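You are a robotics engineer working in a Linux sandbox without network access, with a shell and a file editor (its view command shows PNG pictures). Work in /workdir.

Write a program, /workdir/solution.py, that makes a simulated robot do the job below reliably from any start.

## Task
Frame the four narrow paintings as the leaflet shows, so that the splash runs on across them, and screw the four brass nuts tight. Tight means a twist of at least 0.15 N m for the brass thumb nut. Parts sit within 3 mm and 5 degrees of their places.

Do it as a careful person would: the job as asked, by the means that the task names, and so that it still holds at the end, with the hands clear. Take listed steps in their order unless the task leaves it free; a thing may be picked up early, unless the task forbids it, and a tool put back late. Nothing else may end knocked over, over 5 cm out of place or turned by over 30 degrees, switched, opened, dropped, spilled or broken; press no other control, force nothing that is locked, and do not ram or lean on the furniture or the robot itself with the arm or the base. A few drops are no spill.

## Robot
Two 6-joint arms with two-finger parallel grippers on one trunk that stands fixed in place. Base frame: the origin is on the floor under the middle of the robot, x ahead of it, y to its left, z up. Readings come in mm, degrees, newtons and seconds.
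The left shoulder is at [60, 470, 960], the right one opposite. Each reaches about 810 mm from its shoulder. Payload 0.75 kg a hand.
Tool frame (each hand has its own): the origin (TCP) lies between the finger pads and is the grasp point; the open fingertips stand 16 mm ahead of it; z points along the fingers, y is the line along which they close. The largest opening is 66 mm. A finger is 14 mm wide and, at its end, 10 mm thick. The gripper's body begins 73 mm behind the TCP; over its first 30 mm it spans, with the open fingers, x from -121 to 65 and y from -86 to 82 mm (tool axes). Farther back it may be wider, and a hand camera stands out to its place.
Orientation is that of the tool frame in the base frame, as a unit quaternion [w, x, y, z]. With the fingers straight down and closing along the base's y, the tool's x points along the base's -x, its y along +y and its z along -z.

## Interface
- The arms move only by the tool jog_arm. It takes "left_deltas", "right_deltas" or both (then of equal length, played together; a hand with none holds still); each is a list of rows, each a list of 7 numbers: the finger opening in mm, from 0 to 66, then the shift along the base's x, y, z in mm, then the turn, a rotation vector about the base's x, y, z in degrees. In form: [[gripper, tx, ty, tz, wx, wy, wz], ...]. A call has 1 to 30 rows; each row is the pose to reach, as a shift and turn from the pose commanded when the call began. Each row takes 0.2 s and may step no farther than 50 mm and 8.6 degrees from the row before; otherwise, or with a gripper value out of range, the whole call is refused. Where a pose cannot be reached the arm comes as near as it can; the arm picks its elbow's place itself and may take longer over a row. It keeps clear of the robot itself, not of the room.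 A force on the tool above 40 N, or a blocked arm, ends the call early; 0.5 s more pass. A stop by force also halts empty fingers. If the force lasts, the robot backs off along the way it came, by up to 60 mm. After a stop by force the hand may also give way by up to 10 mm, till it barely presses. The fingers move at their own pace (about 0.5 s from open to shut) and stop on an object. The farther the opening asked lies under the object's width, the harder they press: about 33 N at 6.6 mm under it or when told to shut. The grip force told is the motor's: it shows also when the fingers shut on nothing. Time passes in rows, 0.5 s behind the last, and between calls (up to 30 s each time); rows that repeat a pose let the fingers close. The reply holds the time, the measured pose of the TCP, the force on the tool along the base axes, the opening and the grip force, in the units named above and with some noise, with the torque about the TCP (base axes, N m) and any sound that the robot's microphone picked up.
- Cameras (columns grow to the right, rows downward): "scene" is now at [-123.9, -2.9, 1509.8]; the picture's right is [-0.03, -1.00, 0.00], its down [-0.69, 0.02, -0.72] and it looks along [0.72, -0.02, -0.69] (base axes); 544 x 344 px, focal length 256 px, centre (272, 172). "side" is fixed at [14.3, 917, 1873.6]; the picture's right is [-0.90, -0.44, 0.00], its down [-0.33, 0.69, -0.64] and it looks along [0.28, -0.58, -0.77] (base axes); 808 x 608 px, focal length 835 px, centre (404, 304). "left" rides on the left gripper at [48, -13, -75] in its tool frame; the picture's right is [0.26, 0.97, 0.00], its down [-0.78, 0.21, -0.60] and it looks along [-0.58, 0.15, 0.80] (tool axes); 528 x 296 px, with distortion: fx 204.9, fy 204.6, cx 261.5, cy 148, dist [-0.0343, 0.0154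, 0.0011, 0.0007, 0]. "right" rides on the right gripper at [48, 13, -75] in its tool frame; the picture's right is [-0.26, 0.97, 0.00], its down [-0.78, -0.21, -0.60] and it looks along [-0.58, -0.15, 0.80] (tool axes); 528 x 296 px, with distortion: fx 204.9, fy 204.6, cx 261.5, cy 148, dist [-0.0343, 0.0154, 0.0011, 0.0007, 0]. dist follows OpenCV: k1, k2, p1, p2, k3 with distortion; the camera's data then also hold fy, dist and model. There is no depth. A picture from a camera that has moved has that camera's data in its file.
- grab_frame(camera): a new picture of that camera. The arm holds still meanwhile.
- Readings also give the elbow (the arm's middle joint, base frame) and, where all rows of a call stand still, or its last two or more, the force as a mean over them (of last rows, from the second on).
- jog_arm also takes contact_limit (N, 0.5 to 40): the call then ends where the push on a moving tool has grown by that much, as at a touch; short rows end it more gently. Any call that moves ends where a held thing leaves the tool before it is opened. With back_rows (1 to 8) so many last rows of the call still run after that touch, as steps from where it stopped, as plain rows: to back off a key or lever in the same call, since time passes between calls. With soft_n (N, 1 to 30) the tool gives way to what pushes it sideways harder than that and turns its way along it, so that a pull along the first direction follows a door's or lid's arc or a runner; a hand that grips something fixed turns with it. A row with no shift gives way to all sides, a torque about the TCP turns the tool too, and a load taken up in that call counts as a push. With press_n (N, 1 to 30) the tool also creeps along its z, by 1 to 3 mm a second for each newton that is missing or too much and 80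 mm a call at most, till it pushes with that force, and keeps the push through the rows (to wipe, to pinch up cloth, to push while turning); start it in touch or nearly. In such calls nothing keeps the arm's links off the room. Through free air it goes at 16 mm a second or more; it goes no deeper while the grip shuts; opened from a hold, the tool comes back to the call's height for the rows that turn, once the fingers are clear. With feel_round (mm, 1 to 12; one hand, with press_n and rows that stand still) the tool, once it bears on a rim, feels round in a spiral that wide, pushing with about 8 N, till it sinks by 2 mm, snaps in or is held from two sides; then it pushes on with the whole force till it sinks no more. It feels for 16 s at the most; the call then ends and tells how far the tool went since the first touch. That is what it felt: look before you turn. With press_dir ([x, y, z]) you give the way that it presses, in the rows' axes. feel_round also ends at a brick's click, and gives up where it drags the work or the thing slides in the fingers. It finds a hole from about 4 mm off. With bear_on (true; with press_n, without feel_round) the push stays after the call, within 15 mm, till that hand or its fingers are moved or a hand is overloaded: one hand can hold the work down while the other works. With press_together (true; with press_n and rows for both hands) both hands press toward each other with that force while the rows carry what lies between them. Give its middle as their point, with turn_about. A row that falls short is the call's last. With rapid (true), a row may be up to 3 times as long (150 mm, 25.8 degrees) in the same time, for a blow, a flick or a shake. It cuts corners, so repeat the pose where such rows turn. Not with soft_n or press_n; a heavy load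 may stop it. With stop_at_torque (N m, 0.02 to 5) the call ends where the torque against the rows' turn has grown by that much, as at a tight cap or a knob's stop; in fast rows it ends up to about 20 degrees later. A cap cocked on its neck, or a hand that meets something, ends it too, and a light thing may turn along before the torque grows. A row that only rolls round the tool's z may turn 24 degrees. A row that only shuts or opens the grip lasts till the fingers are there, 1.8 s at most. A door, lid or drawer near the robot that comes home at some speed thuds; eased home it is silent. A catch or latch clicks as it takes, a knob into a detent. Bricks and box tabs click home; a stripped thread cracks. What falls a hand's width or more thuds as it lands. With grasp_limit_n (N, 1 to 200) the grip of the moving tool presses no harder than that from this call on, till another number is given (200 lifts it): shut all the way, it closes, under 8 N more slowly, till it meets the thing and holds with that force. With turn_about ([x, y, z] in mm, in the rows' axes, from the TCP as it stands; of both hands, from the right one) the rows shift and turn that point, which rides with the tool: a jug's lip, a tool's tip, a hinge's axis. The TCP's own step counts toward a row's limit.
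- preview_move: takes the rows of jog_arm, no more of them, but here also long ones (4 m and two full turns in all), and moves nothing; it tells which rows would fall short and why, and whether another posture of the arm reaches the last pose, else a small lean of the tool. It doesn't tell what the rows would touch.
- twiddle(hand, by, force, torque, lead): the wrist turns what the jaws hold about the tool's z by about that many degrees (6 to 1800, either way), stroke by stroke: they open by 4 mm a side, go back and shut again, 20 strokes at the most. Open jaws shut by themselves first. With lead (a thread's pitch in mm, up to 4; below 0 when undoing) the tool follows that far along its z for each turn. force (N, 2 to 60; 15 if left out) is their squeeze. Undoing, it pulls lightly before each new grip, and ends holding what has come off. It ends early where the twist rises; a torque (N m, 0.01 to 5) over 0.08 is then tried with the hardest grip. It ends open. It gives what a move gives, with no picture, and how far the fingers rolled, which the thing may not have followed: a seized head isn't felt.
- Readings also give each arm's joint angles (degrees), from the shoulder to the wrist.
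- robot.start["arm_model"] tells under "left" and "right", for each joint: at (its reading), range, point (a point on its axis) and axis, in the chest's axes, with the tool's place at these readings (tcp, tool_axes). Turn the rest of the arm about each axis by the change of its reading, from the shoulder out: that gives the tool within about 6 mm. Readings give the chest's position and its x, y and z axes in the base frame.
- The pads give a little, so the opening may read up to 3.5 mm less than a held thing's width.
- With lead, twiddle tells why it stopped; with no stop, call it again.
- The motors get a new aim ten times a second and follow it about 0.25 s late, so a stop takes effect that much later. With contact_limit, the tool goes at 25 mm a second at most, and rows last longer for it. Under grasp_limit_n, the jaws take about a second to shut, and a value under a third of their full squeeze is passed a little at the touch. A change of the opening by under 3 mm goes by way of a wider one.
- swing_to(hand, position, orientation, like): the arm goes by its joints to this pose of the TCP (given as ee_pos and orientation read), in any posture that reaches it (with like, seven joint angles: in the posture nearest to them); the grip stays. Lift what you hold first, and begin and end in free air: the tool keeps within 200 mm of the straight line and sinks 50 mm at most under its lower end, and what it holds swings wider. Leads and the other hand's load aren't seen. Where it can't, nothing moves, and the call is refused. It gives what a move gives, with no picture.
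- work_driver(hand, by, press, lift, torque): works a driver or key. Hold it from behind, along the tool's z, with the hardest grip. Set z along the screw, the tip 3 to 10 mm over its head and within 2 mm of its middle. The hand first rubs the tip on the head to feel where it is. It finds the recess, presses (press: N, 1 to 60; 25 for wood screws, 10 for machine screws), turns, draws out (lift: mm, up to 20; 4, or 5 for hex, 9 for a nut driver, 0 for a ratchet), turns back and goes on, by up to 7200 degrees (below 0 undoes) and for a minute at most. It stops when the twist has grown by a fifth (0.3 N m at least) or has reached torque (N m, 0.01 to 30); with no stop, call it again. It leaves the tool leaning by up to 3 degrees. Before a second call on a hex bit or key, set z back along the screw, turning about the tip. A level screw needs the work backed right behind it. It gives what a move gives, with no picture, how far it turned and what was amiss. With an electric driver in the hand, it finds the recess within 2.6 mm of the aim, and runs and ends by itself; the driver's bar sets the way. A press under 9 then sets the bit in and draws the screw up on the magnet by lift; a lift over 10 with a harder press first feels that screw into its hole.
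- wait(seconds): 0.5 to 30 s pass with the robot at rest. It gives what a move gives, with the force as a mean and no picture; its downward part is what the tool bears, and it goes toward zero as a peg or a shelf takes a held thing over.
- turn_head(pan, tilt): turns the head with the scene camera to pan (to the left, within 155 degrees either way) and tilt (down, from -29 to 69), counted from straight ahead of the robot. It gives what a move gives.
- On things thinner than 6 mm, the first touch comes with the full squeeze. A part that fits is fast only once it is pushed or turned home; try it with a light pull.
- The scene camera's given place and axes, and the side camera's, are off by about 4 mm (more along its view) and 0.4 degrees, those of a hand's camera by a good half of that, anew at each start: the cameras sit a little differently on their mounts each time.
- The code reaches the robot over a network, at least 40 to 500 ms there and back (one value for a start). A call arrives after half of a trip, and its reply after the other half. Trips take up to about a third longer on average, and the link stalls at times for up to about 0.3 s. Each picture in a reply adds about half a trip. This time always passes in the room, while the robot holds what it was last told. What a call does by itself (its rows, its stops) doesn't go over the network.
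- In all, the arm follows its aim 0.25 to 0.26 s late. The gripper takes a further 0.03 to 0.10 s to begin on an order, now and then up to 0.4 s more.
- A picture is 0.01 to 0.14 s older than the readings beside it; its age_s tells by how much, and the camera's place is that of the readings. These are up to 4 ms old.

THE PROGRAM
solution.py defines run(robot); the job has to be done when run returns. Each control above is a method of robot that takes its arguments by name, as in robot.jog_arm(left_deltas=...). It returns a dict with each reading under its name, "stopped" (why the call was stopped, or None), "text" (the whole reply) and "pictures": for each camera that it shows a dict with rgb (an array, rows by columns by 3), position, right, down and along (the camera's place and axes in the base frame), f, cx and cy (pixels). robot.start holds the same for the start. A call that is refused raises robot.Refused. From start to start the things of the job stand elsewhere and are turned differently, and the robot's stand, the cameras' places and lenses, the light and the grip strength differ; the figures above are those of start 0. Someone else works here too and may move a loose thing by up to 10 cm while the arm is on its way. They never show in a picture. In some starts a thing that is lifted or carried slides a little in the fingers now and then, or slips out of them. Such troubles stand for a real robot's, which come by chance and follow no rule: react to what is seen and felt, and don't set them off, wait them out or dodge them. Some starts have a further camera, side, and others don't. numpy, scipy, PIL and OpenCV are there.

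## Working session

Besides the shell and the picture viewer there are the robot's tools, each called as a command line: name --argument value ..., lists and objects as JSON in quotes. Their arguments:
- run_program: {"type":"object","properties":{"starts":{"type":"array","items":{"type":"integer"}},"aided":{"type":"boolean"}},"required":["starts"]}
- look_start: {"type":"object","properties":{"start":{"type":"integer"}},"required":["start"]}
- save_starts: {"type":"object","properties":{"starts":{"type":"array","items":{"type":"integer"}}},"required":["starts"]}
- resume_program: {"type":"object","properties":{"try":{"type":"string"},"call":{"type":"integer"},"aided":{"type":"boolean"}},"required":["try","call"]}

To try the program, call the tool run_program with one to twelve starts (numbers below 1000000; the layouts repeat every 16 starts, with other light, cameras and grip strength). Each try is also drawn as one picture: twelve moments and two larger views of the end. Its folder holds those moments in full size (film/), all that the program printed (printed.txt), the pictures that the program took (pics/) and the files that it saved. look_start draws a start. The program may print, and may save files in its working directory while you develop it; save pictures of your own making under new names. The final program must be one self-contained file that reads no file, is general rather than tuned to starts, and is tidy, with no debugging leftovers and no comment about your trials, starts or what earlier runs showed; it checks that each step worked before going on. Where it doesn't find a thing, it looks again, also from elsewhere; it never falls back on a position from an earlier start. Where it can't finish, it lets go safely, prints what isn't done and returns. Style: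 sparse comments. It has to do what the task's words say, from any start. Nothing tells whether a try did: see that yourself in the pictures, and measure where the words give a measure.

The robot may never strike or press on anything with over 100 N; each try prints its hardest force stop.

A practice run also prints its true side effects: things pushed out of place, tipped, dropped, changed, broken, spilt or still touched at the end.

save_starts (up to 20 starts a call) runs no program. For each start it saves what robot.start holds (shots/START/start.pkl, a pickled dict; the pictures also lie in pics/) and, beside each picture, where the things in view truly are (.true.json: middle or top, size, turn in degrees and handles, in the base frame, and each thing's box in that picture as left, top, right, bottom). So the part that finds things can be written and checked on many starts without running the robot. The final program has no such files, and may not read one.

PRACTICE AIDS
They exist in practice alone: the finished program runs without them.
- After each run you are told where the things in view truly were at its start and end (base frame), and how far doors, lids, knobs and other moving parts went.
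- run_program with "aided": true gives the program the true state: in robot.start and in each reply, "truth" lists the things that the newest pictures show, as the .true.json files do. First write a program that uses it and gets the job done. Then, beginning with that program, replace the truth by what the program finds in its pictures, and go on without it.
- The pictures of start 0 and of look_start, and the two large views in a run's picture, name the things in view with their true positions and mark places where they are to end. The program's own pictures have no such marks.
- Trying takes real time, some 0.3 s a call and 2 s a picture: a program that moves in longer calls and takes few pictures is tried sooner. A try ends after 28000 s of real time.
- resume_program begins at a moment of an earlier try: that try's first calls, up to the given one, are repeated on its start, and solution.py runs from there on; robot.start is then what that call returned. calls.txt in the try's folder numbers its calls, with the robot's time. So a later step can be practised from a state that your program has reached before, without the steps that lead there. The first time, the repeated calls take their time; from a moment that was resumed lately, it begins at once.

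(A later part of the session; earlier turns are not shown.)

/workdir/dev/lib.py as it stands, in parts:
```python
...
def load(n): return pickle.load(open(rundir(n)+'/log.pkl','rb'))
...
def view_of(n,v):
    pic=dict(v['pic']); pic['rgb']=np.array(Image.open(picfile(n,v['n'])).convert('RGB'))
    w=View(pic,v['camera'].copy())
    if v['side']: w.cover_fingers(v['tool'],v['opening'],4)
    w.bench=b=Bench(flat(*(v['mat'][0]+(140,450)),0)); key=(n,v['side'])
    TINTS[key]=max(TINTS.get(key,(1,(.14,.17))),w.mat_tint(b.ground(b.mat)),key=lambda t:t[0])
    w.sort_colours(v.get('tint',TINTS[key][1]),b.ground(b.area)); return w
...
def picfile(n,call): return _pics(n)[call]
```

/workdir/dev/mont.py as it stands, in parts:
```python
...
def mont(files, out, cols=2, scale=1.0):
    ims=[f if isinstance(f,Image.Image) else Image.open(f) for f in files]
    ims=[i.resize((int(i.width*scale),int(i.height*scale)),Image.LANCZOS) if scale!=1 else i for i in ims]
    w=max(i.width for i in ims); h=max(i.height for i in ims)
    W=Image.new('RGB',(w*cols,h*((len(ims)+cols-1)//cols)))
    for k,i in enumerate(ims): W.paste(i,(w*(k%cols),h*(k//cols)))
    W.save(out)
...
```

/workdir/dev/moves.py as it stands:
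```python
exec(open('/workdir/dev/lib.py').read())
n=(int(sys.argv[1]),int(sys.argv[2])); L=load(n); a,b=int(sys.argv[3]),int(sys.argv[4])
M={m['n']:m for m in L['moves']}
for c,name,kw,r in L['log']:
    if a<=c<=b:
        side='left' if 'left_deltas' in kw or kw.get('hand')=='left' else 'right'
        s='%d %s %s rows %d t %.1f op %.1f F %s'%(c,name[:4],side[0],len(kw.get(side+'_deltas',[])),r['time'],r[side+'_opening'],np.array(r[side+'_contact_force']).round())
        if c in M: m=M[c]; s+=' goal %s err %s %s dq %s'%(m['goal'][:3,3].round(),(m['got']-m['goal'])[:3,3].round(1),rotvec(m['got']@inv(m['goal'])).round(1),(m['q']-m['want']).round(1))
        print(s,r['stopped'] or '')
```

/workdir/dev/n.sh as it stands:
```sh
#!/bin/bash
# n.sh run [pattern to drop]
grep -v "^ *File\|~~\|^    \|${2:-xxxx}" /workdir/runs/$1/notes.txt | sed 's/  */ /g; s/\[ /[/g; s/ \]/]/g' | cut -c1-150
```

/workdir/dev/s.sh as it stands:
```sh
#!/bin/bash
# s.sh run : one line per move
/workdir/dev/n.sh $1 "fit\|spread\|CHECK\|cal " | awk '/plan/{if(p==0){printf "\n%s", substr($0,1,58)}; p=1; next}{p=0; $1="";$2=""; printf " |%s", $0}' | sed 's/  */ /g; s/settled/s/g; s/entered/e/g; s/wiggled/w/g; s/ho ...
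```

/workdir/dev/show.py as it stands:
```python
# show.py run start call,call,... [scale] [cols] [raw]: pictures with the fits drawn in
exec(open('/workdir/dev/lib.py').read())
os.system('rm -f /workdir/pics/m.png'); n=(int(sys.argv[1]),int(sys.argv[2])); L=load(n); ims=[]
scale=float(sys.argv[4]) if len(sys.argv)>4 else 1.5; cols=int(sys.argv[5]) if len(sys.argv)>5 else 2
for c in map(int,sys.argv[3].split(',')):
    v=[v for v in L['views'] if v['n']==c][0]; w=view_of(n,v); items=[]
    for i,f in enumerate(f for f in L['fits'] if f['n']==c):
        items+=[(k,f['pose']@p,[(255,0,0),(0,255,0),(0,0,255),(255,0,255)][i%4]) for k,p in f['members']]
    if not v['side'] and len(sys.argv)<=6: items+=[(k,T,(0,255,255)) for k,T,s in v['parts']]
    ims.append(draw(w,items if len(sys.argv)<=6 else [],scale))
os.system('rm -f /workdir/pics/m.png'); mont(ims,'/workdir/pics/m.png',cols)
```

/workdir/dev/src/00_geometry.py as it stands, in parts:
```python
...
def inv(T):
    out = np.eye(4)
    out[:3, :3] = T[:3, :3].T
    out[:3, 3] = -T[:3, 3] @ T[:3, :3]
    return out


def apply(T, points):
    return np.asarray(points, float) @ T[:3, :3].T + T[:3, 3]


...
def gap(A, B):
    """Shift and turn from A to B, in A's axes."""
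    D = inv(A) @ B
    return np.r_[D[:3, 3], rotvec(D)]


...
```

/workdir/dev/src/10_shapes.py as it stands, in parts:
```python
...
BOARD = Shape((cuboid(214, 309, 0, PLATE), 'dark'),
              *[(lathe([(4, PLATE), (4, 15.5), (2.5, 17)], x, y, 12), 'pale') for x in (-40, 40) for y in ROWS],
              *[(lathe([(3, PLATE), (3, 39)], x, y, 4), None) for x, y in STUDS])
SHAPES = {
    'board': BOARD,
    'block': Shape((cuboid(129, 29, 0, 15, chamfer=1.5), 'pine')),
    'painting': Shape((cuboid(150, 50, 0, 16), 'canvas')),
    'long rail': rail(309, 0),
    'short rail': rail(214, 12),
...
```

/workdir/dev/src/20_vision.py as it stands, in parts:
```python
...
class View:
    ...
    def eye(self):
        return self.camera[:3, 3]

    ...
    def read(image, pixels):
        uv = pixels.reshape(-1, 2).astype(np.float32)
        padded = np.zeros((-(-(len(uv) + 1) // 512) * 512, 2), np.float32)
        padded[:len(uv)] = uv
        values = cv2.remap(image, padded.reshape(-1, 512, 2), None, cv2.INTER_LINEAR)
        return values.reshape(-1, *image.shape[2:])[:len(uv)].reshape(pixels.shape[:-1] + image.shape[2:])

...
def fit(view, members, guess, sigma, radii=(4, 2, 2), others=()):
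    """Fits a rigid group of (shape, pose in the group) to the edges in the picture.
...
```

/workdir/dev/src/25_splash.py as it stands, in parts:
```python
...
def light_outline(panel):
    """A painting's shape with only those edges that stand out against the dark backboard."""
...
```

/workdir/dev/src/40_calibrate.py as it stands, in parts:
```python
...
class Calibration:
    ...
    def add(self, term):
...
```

```bash
cd /workdir; sed -i 's/s\/home\/h\/g; //' dev/s.sh; dev/s.sh 017_start0 | sed 's/|roll.*//' | cut -c1-300; dev/n.sh 017_start0 "fit\|spread\|CHECK\|cal " | grep "roll\|STOP" | head -70 | cut -c1-130
```

```text
[42 76] block left p35 o27 r0 c7 at [287 -213 746] | s [-0.3 -0.4 17.1 -0.2 0.1 0] | d [0.1 -0.4 3.4 0 0.1 0] h3.4 | d [0.8 -1 0.9 -0.1 0 -0.1] h0.9 | put [-0.3 -0.1 2.2 0.2 0.8 0.1]
[63 112] block right p28 o27 r0 c5 at [487 -225 746 | s [0.1 -0.6 11.4 -0.1 0.1 0] | d [1.1 1.2 2.3 0.2 -0.1 -0.2] h2.4 | put [-0.4 -0.3 1 -0.3 0.4 0]
[84 147] block right p10 o27 r0 c1 at [437 -498 740 | s [0.7 0.1 17.6 0.1 -0.2 -0.1] | d [-0.6 -0.4 3.4 0.1 0.1 0] h3.5 | d [0.2 0.8 0.9 0.2 0 0] h1.0 | put [-0.5 0 1.1 0.1 0.5 0]
[104 181] block right p0 o27 r0 c1 at [376 -207 746 | s [-0.7 0 13.7 0 0.1 0.1] | d [0.5 0.5 4.1 0.1 -0.4 -0.1] h4.4 | d [0.4 1.2 1.2 0.3 0.2 -0.1] h1.4 | put [-0.1 0.3 1.3 0 0.7 -0.1]
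[125 211] painting left p10 o37 r0 c3 at [399 325 7 | s [0.4 -0.2 21.5 -0.1 -0.1 0] | d [-0.4 0 4.3 0 -1.8 -0.1] h6.4 | d [0.7 -1.1 2.7 -0.4 -0.4 0.2] h3.2 | w [1.4 -1.3 0.5 -0.4 -0.5 0.1] h1.1 | put [1.4 0.1 2.7 -0.1 -4.4 0]
[150 257] painting left p0 o37 r0 c3 at [619 421 74 | s [0.5 0.3 13.5 0 -0.1 0.1] | d [1.1 0.6 4.6 -0.5 0.1 -0.1] h4.7 | d [1.1 -0.4 1.7 -0.3 0.5 -0.3] h2.2 | put [0.2 0.4 1.1 0.3 0 -0.1]
[174 296] painting left p0 o37 r0 c1 at [316 324 74 | s [0.3 -0.3 15.6 0.2 0.4 0.3] | d [-0.4 0.3 2.6 0.2 0.1 -0.3] h2.8 | put [2.4 0.7 1.7 -0.2 -5.9 -0.2]
[192 323] painting left p0 o37 r0 c1 at [480 323 74 | s [0.3 0.6 13.9 0.1 0.1 0] | d [0.2 0.1 4.1 0 0 -0.1] h4.1 | d [0.4 0.3 -0.6 0.1 -0.5 0] h-0.1 | put [2.1 0.2 3.4 -0.2 -4.6 0.1]
[214 357] long rail left p10 o114 r0 c2 at [544 48 | s [0 -0.5 35.4 0 0 0] | d [2.2 1.7 32.9 1.2 0.3 0] h33.5 | w [3.2 1.4 37.8 0.9 -1.9 -0.6] h42.5 | w [2.6 1.9 34.6 0.7 0.5 0.3] h35.7 | d [2.7 1.4 33.4 -0.1 0.1 0] h33.8 | w [3.1 0.7 37.6 0.9 -1.8 -0.6] h41.8 | w [2.6 2.1 35.3 0.5 -0.2 0.3] h35.8 |
[261 449] long rail left p10 o114 r7 c6 at [591 48 | s [0 0 35 0 0 0] | d [2 -0.1 30.2 0.4 -1.9 0.2] h34.8 | w [2.4 -0.1 29 0.2 -0.6 -0.3] h30.5 | d [0.9 -1.7 18.7 0.1 -0.3 -0.1] h19.3 | d [0.6 -1.2 7.1 0 0.3 -0.1] h7.9 | d [0.4 -0.6 -1 0.1 0 -0.1] h-0.9 | put [-0.7 0.3 -0.3 -0.4 -0.2 -0.4]
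[289 493] short rail right>(340,8,771,90) p0 o68 r0 c | put [0.5 0.6 0.9 -0.1 0.4 0.2]
[305 529] short rail left p0 o68 r0 c1 at [340 10 7 | s [-0.2 0.2 22.3 0.1 0 -0.1] | d [1.6 -0.9 18.7 -0.1 -0.1 -0.1] h18.9 | w [-2.1 0.6 9.1 0.6 0.6 -0.4] h10.2 | d [-1.6 0.6 -0.3 1.1 -0.3 -0.2] h0.2 | put [-2.2 -0.2 -0.7 0.1 -1.1 -0.1]
[331 575] short rail right p0 o68 r0 c1 at [417 -317 | s [0.2 0 24.5 -0.1 0 0.3] | d [-1.2 -0.6 12.5 0 -0.8 -0.1] h13.8 | d [-0.3 -0.1 0.8 -0.1 -0.1 0.3] h1.0 | put [-1.8 -0.6 -0.3 0.1 -0.7 0.2]
[353 610] nut left p0 o3 r0 c1 at [603 484 746] | s [0.5 -0.2 13.2 0.2 -0.7 0.1] | d [3.7 -0.5 7 0 -1.5 0] h7.0 | w [5.7 -0.2 6.3 0.2 -1.1 -0.3] h6.3 | w [1.4 1.3 3.4 0.1 -0.3 0] h3.4 | roll j6 -149 op 20.1 tq 0.09 F [-2 1 0] [497 194.8 797.3] [321 426 754] y-93 t0 [407 47 766] y-90 t0 | roll j6 149
[457 791] nut left>(340,16,771,-59) p0 o3 r0 c12 at [ | put [-0.8 -0.2 -1.3 0 -0.2 0]
[472 826] nut right p10 o0 r0 c3 at [340 17 771] | s [0.1 -0.8 8.9 -0.1 0 0.1] | d [1 -0.2 4 0 0.3 0.1] h4.0 | roll j6 149 op 20.3 tq 0.03 F [-6 -6 0] [496.3 -94.8 796.6] [503 -98 789] y-104 t0 [406 46 766] y-90 t0 | roll j6 -150 op 28.3 tq -0.02 F [-4 -4 0] [497.7 -93.2 799.2] | roll j6 149 op 19.9
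[577 1015] nut left p0 o3 r0 c1 at [379 485 746] | s [0.7 0.5 15.1 0.2 -0.2 -0.1] | d [1.8 0.5 4.4 0.1 -0.5 -0.3] h4.4 | roll j6 -150 op 20.2 tq 0.09 F [-1 1 0] [299.5 202.3 797] [306 199 789] y-82 t0 [409 58 765] y-88 t0 | roll j6 149 op 28.3 tq -0.05 F [-1 1 -1] [298.8 202.6 797.2] | roll j6 -150 
[686 1211] nut left p10 o0 r0 c3 at [531 533 740] | s [-0.3 0.2 12.2 0 0 0.1] | d [0.8 0 5 -0.1 -0.7 0.1] h5.0 | roll j6 149 op 20.0 tq 0.02 F [1 0 0] [308.6 -85.3 795.3] [315 -89 789] y-105 t0 [407 58 766] y-88 t0 | roll j6 -149 op 28.1 tq -0.06 F [1 2 0] [309.8 -83.7 796.2] | roll j6 150 op 20.1 t

[389 679] roll j6 -149 op 20.1 tq 0.09 F [-2. 1. 0.] [497. 194.8 797.3] [321 426 754] y-93 t0 [407 47 766] y-90 t0
[393 686] roll j6 149 op 28.2 tq 0.03 F [-0. 0. -1.] [497.2 194.9 797.9] 
[398 694] roll j6 -149 op 19.9 tq 0.00 F [7. -4. 3.] [497.5 194.8 797.2] [321 426 754] y-93 t0 [407 47 765] y-90 t0
[402 701] roll j6 149 op 28.1 tq -0.02 F [2. -1. 1.] [497.3 194.7 798.] 
[407 708] roll j6 -149 op 19.9 tq 0.01 F [-3. 2. -0.] [497. 194.8 797.5] [321 426 754] y-93 t0 [407 47 766] y-90 t0
[411 715] roll j6 149 op 28.0 tq 0.00 F [-2. 1. -1.] [497.3 194.8 798.] 
[416 723] roll j6 -149 op 19.9 tq -0.02 F [2. -2. 0.] [497.2 194.8 797.5] [321 426 754] y-93 t0 [407 47 766] y-90 t0
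[420 731] roll j6 149 op 28.2 tq 0.06 F [-3. 2. -1.] [497.5 194.8 797.9] 
[425 738] roll j6 -149 op 19.9 tq 0.01 F [-0. -1. -0.] [496.7 194.9 797.4] [321 426 754] y-93 t0 [407 47 766] y-90 t0
[429 746] roll j6 149 op 28.4 tq 0.01 F [4. -3. -1.] [497.2 194.5 798.1] 
[434 754] roll j6 -149 op 19.8 tq 0.05 F [-3. 2. -0.] [497.1 195.2 797.3] [321 426 754] y-93 t0 [407 47 766] y-89 t0
[438 761] roll j6 149 op 28.0 tq -0.06 F [3. -1. -0.] [497.4 194.2 798.3] 
[443 768] roll j6 -150 op 20.1 tq 0.04 F [1. -1. 0.] [498.1 195.2 797.6] [321 426 754] y-93 t0 [407 47 765] y-90 t0
[447 776] roll j6 149 op 28.0 tq -0.02 F [-1. -0. 0.] [496.9 195.2 798.1] 
[449 780] STOP jog_arm stopped in row 5 (left hand): the torque grew by the amount asked; the commanded pose is now the measured o
[450 780] roll j6 73 op 20.2 tq -0.11 F [3. -2. 0.] [496.9 195. 798.3] [321 426 754] y-93 t0 [407 47 765] y-90 t0
[452 786] STOP jog_arm stopped in row 9 (left hand): the torque grew by the amount asked; the commanded pose is now the measured o
[453 786] roll j6 60 op 19.7 tq -0.06 F [-4. 3. 2.] [496.6 195.2 798.5] [321 426 754] y-93 t0 [407 47 765] y-90 t0
[500 888] roll j6 149 op 20.3 tq 0.03 F [-6. -6. -0.] [496.3 -94.8 796.6] [503 -98 789] y-104 t0 [406 46 766] y-90 t0
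[504 895] roll j6 -150 op 28.3 tq -0.02 F [-4. -4. -0.] [497.7 -93.2 799.2] 
[509 903] roll j6 149 op 19.9 tq 0.01 F [-12. -8. 0.] [496.1 -93.3 800.] [502 -99 790] y-39 t0 [406 46 766] y-90 t0
[513 910] roll j6 -150 op 28.1 tq -0.04 F [-0. -1. -1.] [496.8 -93.2 800.6] 
[518 918] roll j6 149 op 20.4 tq 0.06 F [-2. 0. -0.] [496.3 -93.1 798.5] [502 -98 788] y44 t0 [405 46 765] y-90 t0
[522 926] roll j6 -150 op 28.4 tq 0.00 F [-4. -3. -0.] [497.1 -92.9 800.5] 
[527 933] roll j6 149 op 20.0 tq 0.04 F [-4. -2. -0.] [497.4 -92.2 799.8] [503 -99 787] y111 t0 [406 46 765] y-90 t0
[531 940] roll j6 -150 op 27.6 tq -0.01 F [5. 4. -1.] [496.9 -93.3 799.1] 
[536 948] roll j6 149 op 20.0 tq 0.03 F [-3. -2. -1.] [496.4 -93.6 799.7] [503 -98 787] y172 t0 [406 46 766] y-90 t0
[540 955] roll j6 -149 op 27.8 tq 0.01 F [-2. -2. -1.] [497.2 -92.8 800.6] 
[545 962] roll j6 149 op 20.1 tq 0.01 F [-6. -4. 1.] [497. -93. 800.4] [503 -98 785] y-127 t0 [406 47 765] y-90 t0
[549 970] roll j6 -150 op 27.7 tq -0.03 F [-7. -5. -1.] [496.7 -93.5 799.6] 
[554 977] roll j6 149 op 19.8 tq 0.03 F [-11. -8. -1.] [496.2 -93.4 800.1] [503 -98 785] y-67 t0 [406 47 766] y-90 t0
[558 984] roll j6 -150 op 28.2 tq 0.02 F [1. 0. 1.] [497. -93.1 800.4] 
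[563 992] roll j6 149 op 20.3 tq 0.08 F [-1. -1. -1.] [497.8 -93.2 802.1] [504 -97 784] y127 t0 [407 47 765] y-90 t0
[567 999] roll j6 -150 op 28.3 tq 0.05 F [-8. -7. -0.] [497.7 -92.9 803.] 
[569 1004] STOP jog_arm stopped in row 5 (right hand): the held thing left the tool; the commanded pose is now the measured one ti
[570 1004] roll j6 -54 op 0.0 tq 0.00 F [-7. -6. 0.] [502.9 -99.4 803.5] [509 -85 784] y129 t0 [407 56 765] y-88 t0
[573 1010] roll j6 -15 op 0.0 tq 0.05 F [0. -0. 2.] [502.4 -99.5 802.6] [511 -84 784] y129 t0 [409 56 765] y-88 t0
[609 1078] roll j6 -150 op 20.2 tq 0.09 F [-1. 1. -0.] [299.5 202.3 797.] [306 199 789] y-82 t0 [409 58 765] y-88 t0
[613 1085] roll j6 149 op 28.3 tq -0.05 F [-1. 1. -1.] [298.8 202.6 797.2] 
[618 1094] roll j6 -150 op 20.3 tq 0.10 F [2. -1. -0.] [298.7 202.4 796.5] [305 199 789] y-21 t0 [408 58 766] y-88 t0
[622 1101] roll j6 149 op 28.4 tq 0.00 F [-1. 1. -2.] [298.7 202.4 797.] 
[627 1110] roll j6 -150 op 20.6 tq 0.05 F [-2. 2. 0.] [298.6 202.4 796.6] [305 199 788] y39 t0 [408 59 766] y-88 t0
[631 1117] roll j6 149 op 28.6 tq 0.00 F [-1. 1. -2.] [298.6 202.3 797.4] 
[636 1125] roll j6 -150 op 20.6 tq 0.08 F [-1. 1. -1.] [298.7 202.4 796.9] [305 199 787] y100 t0 [408 59 766] y-88 t0
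[640 1133] roll j6 149 op 28.5 tq 0.02 F [-4. 3. -1.] [298.2 203.1 797.4] 
[645 1141] roll j6 -150 op 20.2 tq 0.05 F [-0. 1. 1.] [298.8 202.6 797.1] [306 199 786] y161 t0 [408 59 766] y-88 t0
[649 1148] roll j6 150 op 28.3 tq 0.02 F [-3. 3. -0.] [298.3 202.9 797.6] 
[654 1156] roll j6 -150 op 20.3 tq 0.06 F [-1. 2. -0.] [298.8 202.2 797.3] [305 199 785] y-139 t0 [408 58 766] y-88 t0
[658 1163] roll j6 149 op 28.7 tq -0.01 F [-2. 1. -0.] [298.9 202.6 797.6] 
[663 1171] roll j6 -150 op 20.3 tq 0.13 F [-1. 0. 1.] [299.2 202.7 797.] [306 199 784] y-78 t0 [408 59 766] y-88 t0
[667 1178] roll j6 149 op 28.2 tq 0.02 F [-2. 1. -1.] [298.9 202.4 797.5] 
[672 1187] roll j6 -149 op 19.9 tq 0.16 F [-1. -0. -0.] [299.3 202.7 797.5] [306 199 784] y148 t0 [408 59 765] y-88 t0
[676 1194] roll j6 149 op 27.9 tq 0.07 F [-3. 4. -1.] [298.8 202.6 797.8] 
[678 1198] STOP jog_arm stopped in row 3 (left hand): the torque grew by the amount asked; the commanded pose is now the measured 
[679 1198] roll j6 143 op 20.5 tq -0.07 F [-1. 0. -0.] [299.2 202.5 798.1] [305 199 784] y147 t0 [408 59 765] y-88 t0
[682 1206] roll j6 106 op 19.5 tq 0.27 F [2. -1. 1.] [299.2 202.5 798.] [305 199 784] y139 t0 [408 59 765] y-88 t0
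[716 1265] roll j6 149 op 20.0 tq 0.02 F [1. 0. 0.] [308.6 -85.3 795.3] [315 -89 789] y-105 t0 [407 58 766] y-88 t0
[720 1272] roll j6 -149 op 28.1 tq -0.06 F [1. 2. -0.] [309.8 -83.7 796.2] 
[725 1280] roll j6 150 op 20.1 tq 0.02 F [2. 1. 0.] [309.5 -84.4 795.3] [316 -90 788] y-45 t0 [407 58 765] y-88 t0
[729 1287] roll j6 -149 op 28.4 tq -0.05 F [3. 3. -0.] [310. -83. 796.6] 
[734 1294] roll j6 149 op 20.3 tq 0.10 F [0. 1. 0.] [309. -84.1 796.1] [315 -91 788] y15 t0 [407 57 766] y-88 t0
[738 1302] roll j6 -149 op 28.2 tq 0.02 F [1. 3. -1.] [309.7 -83.3 796.4] 
[743 1309] roll j6 149 op 20.0 tq 0.06 F [-0. 0. -0.] [308.8 -84.2 795.8] [315 -91 787] y75 t0 [407 57 766] y-88 t0
[747 1317] roll j6 -149 op 28.0 tq 0.00 F [-1. -2. -1.] [309.4 -84.6 796.2] 
[752 1324] roll j6 150 op 20.0 tq 0.07 F [-0. -0. 0.] [309.4 -84.6 795.9] [316 -91 786] y135 t0 [407 57 766] y-88 t0
[756 1331] roll j6 -149 op 28.3 tq -0.01 F [0. 0. -1.] [310.2 -83.7 796.4] 
[761 1339] roll j6 149 op 20.4 tq 0.07 F [0. 0. 1.] [309.2 -84.3 796.2] [315 -91 785] y-164 t0 [407 57 766] y-88 t0
[765 1346] roll j6 -150 op 28.1 tq 0.05 F [0. 1. 0.] [309.5 -83.5 796.1] 
[770 1353] roll j6 149 op 20.1 tq 0.04 F [-2. -1. 0.] [309.2 -84.9 795.8] [315 -92 785] y-103 t0 [407 56 766] y-88 t0
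[774 1361] roll j6 -149 op 28.1 tq 0.00 F [2. 4. 0.] [309.2 -83.5 796.1] 
```

```bash
cd /workdir && for r in 0 1 3; do echo "== $r"; dev/s.sh 017_start$r 900 | grep "rail" | sed 's/|Traceback.*//'; done; dev/n.sh 017_start0 | awk -F'[][ ]' '$2>=214 && $2<=232' | cut -c1-140
```

```text
== 0
[214 357] long rail left p10 o114 r0 c2 at [544 48 | s [0 -0.5 35.4 0 0 0] | d [2.2 1.7 32.9 1.2 0.3 0] h33.5 | w [3.2 1.4 37.8 0.9 -1.9 -0.6] h42.5 | w [2.6 1.9 34.6 0.7 0.5 0.3] h35.7 | d [2.7 1.4 33.4 -0.1 0.1 0] h33.8 | w [3.1 0.7 37.6 0.9 -1.8 -0.6] h41.8 | w [2.6 2.1 35.3 0.5 -0.2 0.3] h35.8 | d [3.1 1 38.3 0.4 -2 -0.3] h43.2 | w [2.9 1.1 36.5 0.6 -0.1 0.2] h36.7 | d [2.1 1.6 34.2 0.3 -0.4 0.2] h35.2 | w [-1.3 -0.8 25.8 0.1 0 0.1] h25.9 | d [-0.6 -0.9 14.6 -1 0.2 -0.1] h15.0 | d [-0.6 0.4 1 0.9 0.1 -0.1] h1.4 | put [-1.1 1 -0.4 1.1 -0.1 0.1]
[261 449] long rail left p10 o114 r7 c6 at [591 48 | s [0 0 35 0 0 0] | d [2 -0.1 30.2 0.4 -1.9 0.2] h34.8 | w [2.4 -0.1 29 0.2 -0.6 -0.3] h30.5 | d [0.9 -1.7 18.7 0.1 -0.3 -0.1] h19.3 | d [0.6 -1.2 7.1 0 0.3 -0.1] h7.9 | d [0.4 -0.6 -1 0.1 0 -0.1] h-0.9 | put [-0.7 0.3 -0.3 -0.4 -0.2 -0.4]
[289 493] short rail right>(340,8,771,90) p0 o68 r0 c | put [0.5 0.6 0.9 -0.1 0.4 0.2]
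[305 529] short rail left p0 o68 r0 c1 at [340 10 7 | s [-0.2 0.2 22.3 0.1 0 -0.1] | d [1.6 -0.9 18.7 -0.1 -0.1 -0.1] h18.9 | w [-2.1 0.6 9.1 0.6 0.6 -0.4] h10.2 | d [-1.6 0.6 -0.3 1.1 -0.3 -0.2] h0.2 | put [-2.2 -0.2 -0.7 0.1 -1.1 -0.1]
[331 575] short rail right p0 o68 r0 c1 at [417 -317 | s [0.2 0 24.5 -0.1 0 0.3] | d [-1.2 -0.6 12.5 0 -0.8 -0.1] h13.8 | d [-0.3 -0.1 0.8 -0.1 -0.1 0.3] h1.0 | put [-1.8 -0.6 -0.3 0.1 -0.7 0.2]
== 1
[242 371] long rail right p10 o114 r0 c3 at [551 2 | s [-0.5 0.3 34.8 -0.1 0.1 0.3] | d [-1 0.3 22.6 -0.2 0.6 0] h24.1 | d [-0.4 0.1 11.2 -0.3 0.4 0] h12.1 | d [-0.6 0.2 1.6 -0.3 0.2 0.1] h2.1 | put [-0.8 -0.6 -0.5 -1.1 -0.7 0]
[269 410] long rail right p20 o114 r-7 c7 at [600 1 | s [-0.3 0.4 33.8 0 0 0] | d [-0.6 -0.6 24.9 0.1 -0.9 -0.5] h27.1 | d [-1.2 -0.7 17.5 -0.2 0.1 -0.5] h17.7 | d [-1 -0.1 6.1 -0.1 0.2 -0.4] h6.6 | d [0 -1.7 0.5 -0.4 -0.2 -0.2] h0.9 | put [-0.5 -0.6 -0.8 -0.2 -0.5 0.1]
[294 440] short rail right>(347,12,771,90) p0 o68 r0 | put [0.6 0.6 0.2 0.2 0 -0.1]
[309 464] short rail left p0 o68 r0 c1 at [347 12 7 | s [-0.4 0 22.7 0.1 0 -0.1] | d [-2.4 -0.6 20.2 -0.6 0 -0.1] h20.2 | w [3.9 -1.3 12.7 -0.1 0.4 -0.2] h13.3 | d [1.5 -1.7 5.2 -0.5 3.4 -0.4] h11.0 | w [7.4 -2.8 9.2 -0.4 0 -1.2] h9.2 | w [2.9 -0.4 4.1 -0.5 3.8 0.2] h10.5 | w [-2.6 0 4.8 -0.5 3.1 0.3] h9.9 | Traceback (most recent call last): | short rail does not go in | 
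== 3
[252 427] long rail right p10 o114 r0 c2 at [553 -52 | s [-0.7 0.6 37 0.1 0.1 0.2] | d [-0.6 -0.1 26.2 0.1 -0.2 -0.1] h26.6 | d [-0.8 -0.2 14.6 -0.3 0.2 0] h15.2 | d [-0.8 -0.8 3.7 -0.5 0.2 -0.1] h4.3 | d [0.2 -0.3 1.5 0.9 0.2 0] h2.1 | put [0 0 -0.2 -0.7 -0.4 -0.1]
[281 469] long rail right p10 o114 r-7 c5 at [602 -5 | s [-0.8 0.2 34.5 0 0 0.2] | d [-0.9 0.3 33.1 -0.5 -0.6 0] h34.6 | w [0.6 -2.3 28.9 -0.3 0.1 -0.3] h29.1 | d [-0.7 -1.9 20.2 -0.4 0 -0.5] h20.3 | d [-0.1 -1.3 10 -0.7 -0.2 -0.4] h10.6 | d [-0.7 -1.7 1.4 -0.3 -0.1 -0.5] h1.6 | put [-0.7 -0.9 -0.7 -0.6 -0.9 0.1]
[310 512] short rail right p20 o68 r7 c7 at [367 -48 | s [-0.1 -0.8 19.6 0 0.1 0] | d [-0.8 0.8 11.8 2.1 0.7 -0.2] h12.9 | d [-1.9 0.1 4.5 0.6 1.3 -0.4] h6.7 | w [-0.3 0.7 7.1 0.8 -2.6 -0.2] h11.5 | w [0 -0.4 8.5 0.3 -3.2 -0.2] h13.9 | w [1.1 -0.9 12.2 0 0.9 0] h13.7 | Traceback (most recent call last): | short rail does not go in | 
[214 357] fit board m 1.00 e 1.00 n 733 d [-0.2 -0.6 0.6 0.1 0.1 -0.1] sd [0.1 0.1 0.1 0.1 0.1 0.1]
[214 357] fit painting m 0.87 e 0.94 n 376 d [2.1 0.2 3.4 -0.2 -4.6 0.1] sd [0.5 0.5 1.3 1.3 0.8 0.4]
[214 357] put [2.1 0.2 3.4 -0.2 -4.6 0.1]
[214 357] CHECKPOINT 8 call 214
[214 357] plan long rail left p10 o114 r0 c2 at [544. 48. 746.]
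[216 361] fit long rail m 0.98 e 0.99 n 413 d [1.8 0.3 -0.5 -1.1 0.1 0.4] sd [0.4 0.2 0.8 0.5 0.2 0.1]
[216 361] plan long rail left p10 o114 r0 c2 at [547. 47. 746.]
[218 364] fit long rail m 0.94 e 0.45 n 476 d [-0.8 0.2 -0.7 -0.8 0.1 -0.1] sd [0.3 0.1 0.6 0.4 0.2 0.1]
[218 364] fit long rail m 0.66 e 0.05 n 474 d [2.1 0.2 -0.7 -0.5 0. -0.1] sd [0.7 0.1 0.9 0.5 0.2 0.1]
[218 364] fit long rail m 0.62 e 0.16 n 462 d [-3.3 0.2 0.9 -0.1 0.1 -0.2] sd [2. 0.1 0.8 0.6 0.2 0.1]
[218 364] fit long rail m 0.65 e 0.78 n 473 d [0.7 4.2 0.6 0.5 -0.1 -0.2] sd [0.3 0.1 0.6 0.5 0.2 0.1]
[218 364] fit long rail m 0.96 e 0.87 n 472 d [0.2 -3.8 -0.7 -0.7 0.1 -0.1] sd [0.4 0.1 0.6 0.4 0.2 0.1]
[222 371] fit long rail m 1.00 e 1.00 n 320 d [0.1 -0.2 1.3 -0.6 -0.2 0.1] sd [0.1 0.2 0.5 0.5 0.2 0.1]
[222 371] fit board m 0.99 e 1.00 n 844 d [0.4 0.5 0.6 -0. 0.2 0.1] sd [0.2 0.1 0.2 0.1 0.1 0.1]
[224 374] fit long rail m 0.96 e 1.00 n 317 d [-0.3 -0.3 1.2 -0.8 0.5 0.1] sd [0.1 0.2 0.5 0.5 0.2 0.1]
[224 374] fit board m 0.99 e 0.87 n 657 d [0.6 0.1 0.5 -0.2 0.1 0.] sd [0.5 0.1 0.2 0.1 0.2 0.1]
[226 377] settled [-0. -0.5 35.4 -0. -0. 0.]
[228 379] fit long rail m 0.94 e 0.99 n 311 d [0.2 0.2 -0.6 0.9 1. 0.1] sd [0.2 0.2 0.5 0.5 0.2 0.1]
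[228 379] d [2.2 1.7 32.9 1.2 0.3 -0.] h33.5
[231 388] fit long rail m 0.91 e 0.96 n 293 d [-0.5 -0.2 0.9 0.3 -1.1 -0.9] sd [0.2 0.2 0.6 0.6 0.2 0.1]
[231 388] w [3.2 1.4 37.8 0.9 -1.9 -0.6] h42.5
```

```bash
cd /workdir && python dev/show.py 17 0 224,228,231,234 1.3 2 raw; python dev/moves.py 17 0 223 240 | cut -c1-170
```

```text
223 jog_ l rows 4 t 373.8 op 19.2 F [-2.  2. -2.] goal [302. 160. 818.] err [-0.9  0.3 -0.7] [ 0.1  0.2 -0.1] dq [ 0.   0.1  0.   0.1  0.2 -0.1] 
225 jog_ l rows 3 t 376.0 op 19.2 F [ 2. -2. -2.] 
226 jog_ l rows 3 t 377.4 op 19.2 F [-0.  1. -2.] 
227 jog_ l rows 5 t 379.2 op 19.2 F [-4.  3. 12.] goal [303. 160. 804.] err [ 1.2 -1.9  9.1] [-0.7 -0.3 -0.1] dq [-0.1 -1.2 -0.1  0.3  0.7 -0.3] 
229 jog_ l rows 30 t 386.6 op 19.2 F [-1. -0. 16.] 
230 jog_ l rows 1 t 387.6 op 19.2 F [-1.  1.  8.] 
232 jog_ l rows 30 t 395.3 op 19.2 F [-1.  2.  1.] 
233 jog_ l rows 1 t 396.4 op 19.2 F [ 3. -3. -3.] 
235 jog_ l rows 5 t 398.8 op 19.2 F [-4.  4. 15.] goal [303. 160. 804.] err [ 1.5 -2.6  8.6] [-0.7 -0.3 -0. ] dq [-0.1 -1.  -0.3  0.3  0.7 -0.2] 
237 jog_ l rows 30 t 406.2 op 19.2 F [-2.  1. 15.] 
238 jog_ l rows 1 t 407.2 op 19.2 F [-0. -0.  9.] 
240 jog_ l rows 30 t 414.7 op 19.2 F [-2.  2.  1.] 
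```

View /workdir/pics/m.png

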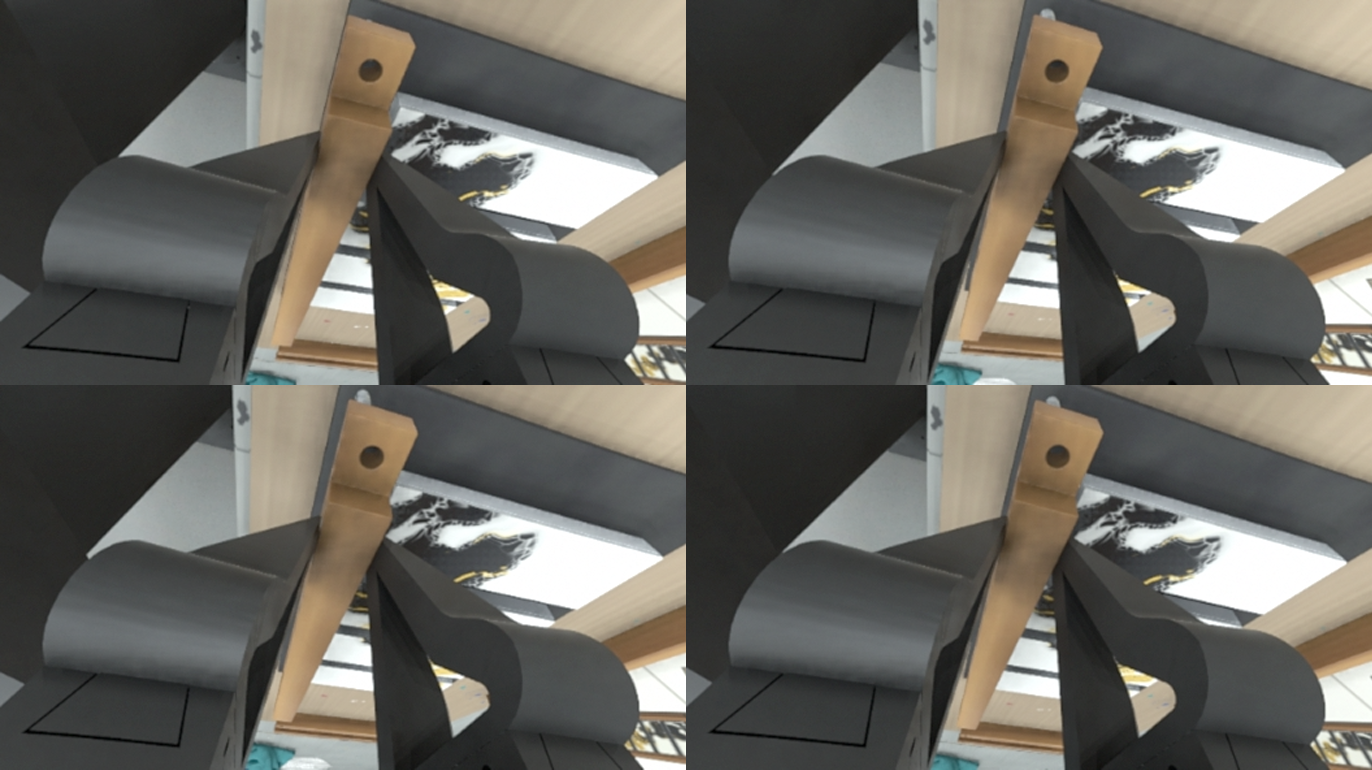

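```bash
cd /workdir && cat > dev/t_ins.py <<'E'
exec(open('/workdir/dev/lib.py').read())
for s in map(int,sys.argv[2:]):
    n=(int(sys.argv[1]),s); L=load(n); V={v['n']:v for v in L['views']}; mem=None; seen=set()
    for f in L['fits']:
        v=V[f['n']]; held=[p for p in v['parts'] if p[2]=='held']
        if not held or 'rail' not in held[0][0] or f['members'][0][0]!=held[0][0] or f['n'] in seen: continue
        seen.add(f['n']); k=held[0][0]
        g=max((x for x in L['fits'] if x['n']==f['n'] and x['members'][0][0]==k),key=lambda x:x['match']); P=g['pose']@g['members'][0][1]
        B=v['board']; w=view_of(n,v)
        mem=[(BOARD,np.eye(4))]+[((light_outline(int(round((97.5-(inv(B)@T)[1,3])/65))) if kk=='painting' else SHAPES[kk]),inv(B)@T) for kk,T,st in v['parts'] if st=='mounted']
        r=fit(w,mem,B,[2,2,1,.25,.25,.6],(6,4,2,2),[(SHAPES[k],P)])
        h=SHAPES[k].length/2-10; E=apply(inv(r.pose)@P,[(-h,0,0),(h,0,0)])
        if abs(abs(E[0,:2])-(97,144.5)).max()>8: continue
        d=E-np.c_[np.sign(E[:,:2])*(97,144.5),[6,6]]; d=d@(inv(r.pose)@P)[:3,:3]*(1,1,0)+d*(0,0,1)
        print(s,f['n'],k[:2],v['side'][0],'near',d[0].round(1),'far',d[1].round(1),'m%.2f %.2f'%(r.match,g['match']),'moved',gap(B,r.pose)[[0,1,5]].round(1))
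E
python dev/t_ins.py 17 0 1 3 | sed 's/  */ /g; s/\[ /[/g; s/ \]/]/g'
```

```text
0 222 lo l near [-0.4 -1. 60.1] far [-0.4 -0.5 59.5] m0.99 1.00 moved [0.4 0.5 0.1]
0 224 lo l near [-1.1 -3.5 38.4] far [-1.1 -3.6 34.4] m0.99 0.96 moved [1.2 0.1 -0.]
0 228 lo l near [2.1 3.4 34.1] far [2.1 3.3 32.9] m0.98 0.94 moved [-0.9 0.1 0.]
0 231 lo l near [4.1 3.8 33.3] far [4.2 0.8 42.9] m0.97 0.91 moved [-0.3 -0.2 0.]
0 234 lo l near [1.9 1.7 35.8] far [1.9 2.8 33.4] m0.99 0.97 moved [0. -0.3 0.]
0 236 lo l near [2. 1.8 33.9] far [2. 1.5 33.] m0.98 0.98 moved [-0.3 -0.5 0.]
0 239 lo l near [3.8 3. 33.6] far [4. -0.1 42.4] m0.95 0.92 moved [-0.1 -0.4 -0.]
0 242 lo l near [2. 1.6 34.5] far [2. 3.4 35.4] m0.96 0.95 moved [-0.1 -0.8 -0.]
0 244 lo l near [3.7 2. 33.4] far [3.9 0.3 43.6] m0.99 0.92 moved [0.2 -0.6 0.]
0 247 lo l near [2.2 1.1 36.2] far [2.2 2.2 36.8] m0.99 0.92 moved [-0.1 -0.7 0.]
0 249 lo l near [1.5 1.1 33.2] far [1.5 1.7 35.6] m0.99 0.95 moved [0.4 -0.7 0.]
0 252 lo l near [0.1 -0.3 25.5] far [0.1 1. 26.3] m0.95 0.88 moved [-1. 1.1 -0.1]
0 254 lo l near [0.2 -0.1 14.4] far [0.2 -0.5 14.1] m0.93 0.94 moved [-0.9 0.8 -0.1]
0 256 lo l near [0.2 0.8 1.1] far [0.2 1.2 1.] m0.93 0.99 moved [-0.6 0.6 -0.1]
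0 269 lo l near [0.9 -2.4 56.3] far [0.9 -5. 57.5] m0.89 0.99 moved [2.1 1.3 0.4]
0 271 lo l near [-1.4 0.2 36.1] far [-1.4 0.2 33.] m0.92 1.00 moved [-0.1 0.6 -0.]
0 275 lo l near [3. -0.2 25.7] far [3.2 0.4 35.1] m0.84 0.99 moved [0. 0. 0.1]
0 278 lo l near [2.2 -0.3 27.8] far [2.2 -0.8 31.] m0.87 0.98 moved [0.5 -0.1 -0.2]
0 280 lo l near [-0.8 -0.9 21.3] far [-0.8 3.2 21.3] m0.73 0.98 moved [-2.8 -0.2 -0.9]
0 282 lo l near [-1. -0.3 9.] far [-1. 0.3 8.] m0.99 0.98 moved [-1.2 -1.2 -0.3]
0 284 lo l near [-1.2 0. 0.3] far [-1.2 1.1 0.4] m0.99 0.95 moved [-1.2 -1.1 -0.3]
0 314 sh l near [-0.8 1. 48.4] far [-0.8 2.6 47.1] m0.97 0.92 moved [0.4 -0.6 0.1]
0 316 sh l near [-1.3 -0.6 22.2] far [-1.3 -1.6 25.] m0.96 0.94 moved [-0.6 0.4 -0.1]
0 321 sh l near [1.4 -0.8 18.6] far [1.4 -0.9 19.1] m0.96 0.94 moved [0. -0.1 -0.1]
0 324 sh l near [-2.2 1.8 12.5] far [-2.1 0.6 8.9] m0.97 0.94 moved [-0.2 -0.5 -0.1]
0 326 sh l near [-1.3 0.8 1.1] far [-1.3 0.3 0.9] m0.96 0.95 moved [-0.4 0.1 -0.1]
0 340 sh r near [1.3 -0.9 52.9] far [1.4 -1.8 54.9] m0.94 0.92 moved [-0.2 0.5 0.1]
0 342 sh r near [-3.1 -0.6 26.1] far [-3.1 -0.6 22.3] m0.99 0.95 moved [0. 0.2 -0.]
0 346 sh r near [-1.1 -0.7 10.1] far [-1. -0.7 13.8] m0.96 0.95 moved [0.2 0.2 0.]
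0 348 sh r near [-0.7 -1. 0.7] far [-0.7 -0.4 1.6] m0.96 0.95 moved [0. 0.6 0.1]
1 251 lo r near [-2.6 0.9 64.4] far [-2.6 -1.2 62.2] m0.98 1.00 moved [0.4 0.9 -0.1]
1 253 lo r near [-1.2 1.7 36.4] far [-1.2 2.5 35.] m0.97 0.97 moved [0.8 0.1 -0.1]
1 260 lo r near [-1.6 0.3 24.] far [-1.6 0.7 20.2] m0.98 0.85 moved [0.4 0.2 -0.1]
1 262 lo r near [-0.7 0.3 11.6] far [-0.7 0.6 9.] m0.98 0.93 moved [0.4 0.2 -0.]
1 264 lo r near [-0.9 0.2 1.5] far [-0.9 0.8 0.] m1.00 0.97 moved [0.3 0.3 -0.]
1 277 lo r near [2.1 3.3 60.5] far [2.2 1.9 57.9] m0.97 0.95 moved [-0.2 -0.7 0.4]
1 279 lo r near [-2.1 0.8 35.] far [-2.1 3. 34.9] m0.99 0.98 moved [-0.7 0.2 -0.1]
1 283 lo r near [-0.1 0.7 22.4] far [-0.1 -1.3 26.8] m0.98 0.98 moved [0.4 -0.1 -0.1]
1 285 lo r near [-0.8 0.4 17.7] far [-0.8 -1.5 16.8] m1.00 0.97 moved [0.2 -0.1 -0.2]
1 287 lo r near [-0.3 0.6 6.6] far [-0.3 -1. 5.] m0.99 0.99 moved [-0.1 -0.5 -0.1]
1 289 lo r near [-0. -0.5 -0.] far [-0. -1.5 0.1] m0.99 0.95 moved [0.8 -0. 0.]
1 318 sh l near [5.2 0.9 49.9] far [5.2 1.4 49.2] m0.98 0.99 moved [-0. 0.1 0.2]
1 320 sh l near [-0. -0.3 24.5] far [-0. 0.9 23.1] m0.78 0.96 moved [-0.8 0.5 -0.2]
1 323 sh l near [-2.3 -1.2 19.6] far [-2.3 -1.8 20.1] m0.75 0.94 moved [0. 0.6 0.1]
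1 326 sh l near [3.1 -1. 11.8] far [3.1 -1.5 11.7] m0.74 0.96 moved [0.5 -0.1 -0.1]
1 328 sh l near [2.1 -0.7 9.] far [2.1 -5.2 9.9] m0.74 0.92 moved [0.7 -0.3 0.]
1 331 sh l near [2.1 -0.9 8.4] far [2.2 -4.6 7.4] m0.75 0.90 moved [0. 0. 0.1]
1 334 sh l near [-0.8 1.2 11.1] far [-0.4 -0. 0.1] m0.95 0.91 moved [0.1 -1.1 0.5]
1 337 sh l near [-0.7 1.7 11.7] far [-0.4 -0.2 0.3] m0.97 0.94 moved [-0.1 -0.7 0.8]
3 261 lo r near [-2.1 0.5 64.7] far [-2.1 1. 65.1] m0.98 0.94 moved [0.1 0.6 -0.]
3 263 lo r near [-2.6 1.1 38.4] far [-2.6 2.2 36.1] m0.99 0.98 moved [-0. -0.3 -0.1]
3 270 lo r near [-0.6 0.5 25.6] far [-0.6 0.2 26.3] m1.00 0.88 moved [0.4 -0.1 -0.]
3 272 lo r near [-0.8 -0.2 15.1] far [-0.8 0. 13.7] m1.00 1.00 moved [0.2 -0.1 -0.]
3 274 lo r near [-0.8 -0.4 4.] far [-0.8 -0.5 2.7] m1.00 1.00 moved [0.4 -0. -0.]
3 276 lo r near [0. 0.6 1.9] far [0. 0.4 0.8] m1.00 0.97 moved [0.8 0.2 0.]
3 289 lo r near [-3.4 3.9 61.8] far [-3.4 -0.1 60.9] m0.98 0.99 moved [-0.3 0.5 0.8]
3 291 lo r near [-1.8 0.7 36.6] far [-1.8 1.3 34.7] m0.95 0.99 moved [-0.4 -0.1 -0.]
3 296 lo r near [-0.6 0.4 31.7] far [-0.6 -0.1 34.9] m0.96 0.98 moved [0.2 -0. 0.]
3 299 lo r near [-1.7 -0.3 30.4] far [-1.7 -3.1 28.7] m0.94 0.98 moved [0.8 1.9 0.2]
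3 301 lo r near [-2.1 1.4 20.7] far [-2.1 -3.2 20.4] m0.96 0.98 moved [1.1 0.7 0.4]
3 303 lo r near [-1.3 0.5 10.2] far [-1.3 -2.9 10.5] m0.88 0.95 moved [0.2 0.8 0.3]
3 305 lo r near [-1.8 -0.3 2.2] far [-1.8 -3.4 1.] m0.94 0.96 moved [-0.1 1. 0.1]
3 320 sh r near [-2.3 -0.1 53.4] far [-2.3 -1.5 53.6] m0.78 0.91 moved [0.9 0.6 0.7]
3 322 sh r near [0.5 -2.1 20.8] far [0.5 -2.8 20.8] m0.99 0.89 moved [-0.3 -0.4 -0.1]
3 326 sh r near [-1.2 2.1 13.] far [-1.2 1.2 10.7] m0.98 0.89 moved [0.3 -0.4 0.]
3 328 sh r near [-1.8 1.8 6.9] far [-1.7 -0. 2.6] m0.94 0.94 moved [0. -0.7 0.1]
3 331 sh r near [-0.1 1.5 2.8] far [0.1 0.7 11.6] m0.99 0.76 moved [0.2 -0.3 0.1]
3 334 sh r near [-7.5 1.9 6.3] far [-7.4 -1.6 2.2] m0.99 0.78 moved [0.8 -1.4 0.2]
3 337 sh r near [1.3 0.9 10.9] far [1.3 -1.1 9.7] m0.76 0.96 moved [1. -0.7 0.5]
```

```bash
cd /workdir && python - <<'P'
exec(open('dev/lib.py').read())
ims=[]
for n,c in (((17,1),320),((17,1),337),((17,3),328),((17,3),337),((17,0),326),((17,0),348)):
    a=Image.open(picfile(n,c)).convert('RGB').crop((140,0,400,200)).resize((455,350),Image.BICUBIC); ims.append(a)
mont(ims,'pics/m.png',3)
P
```

```text
(no output)
```

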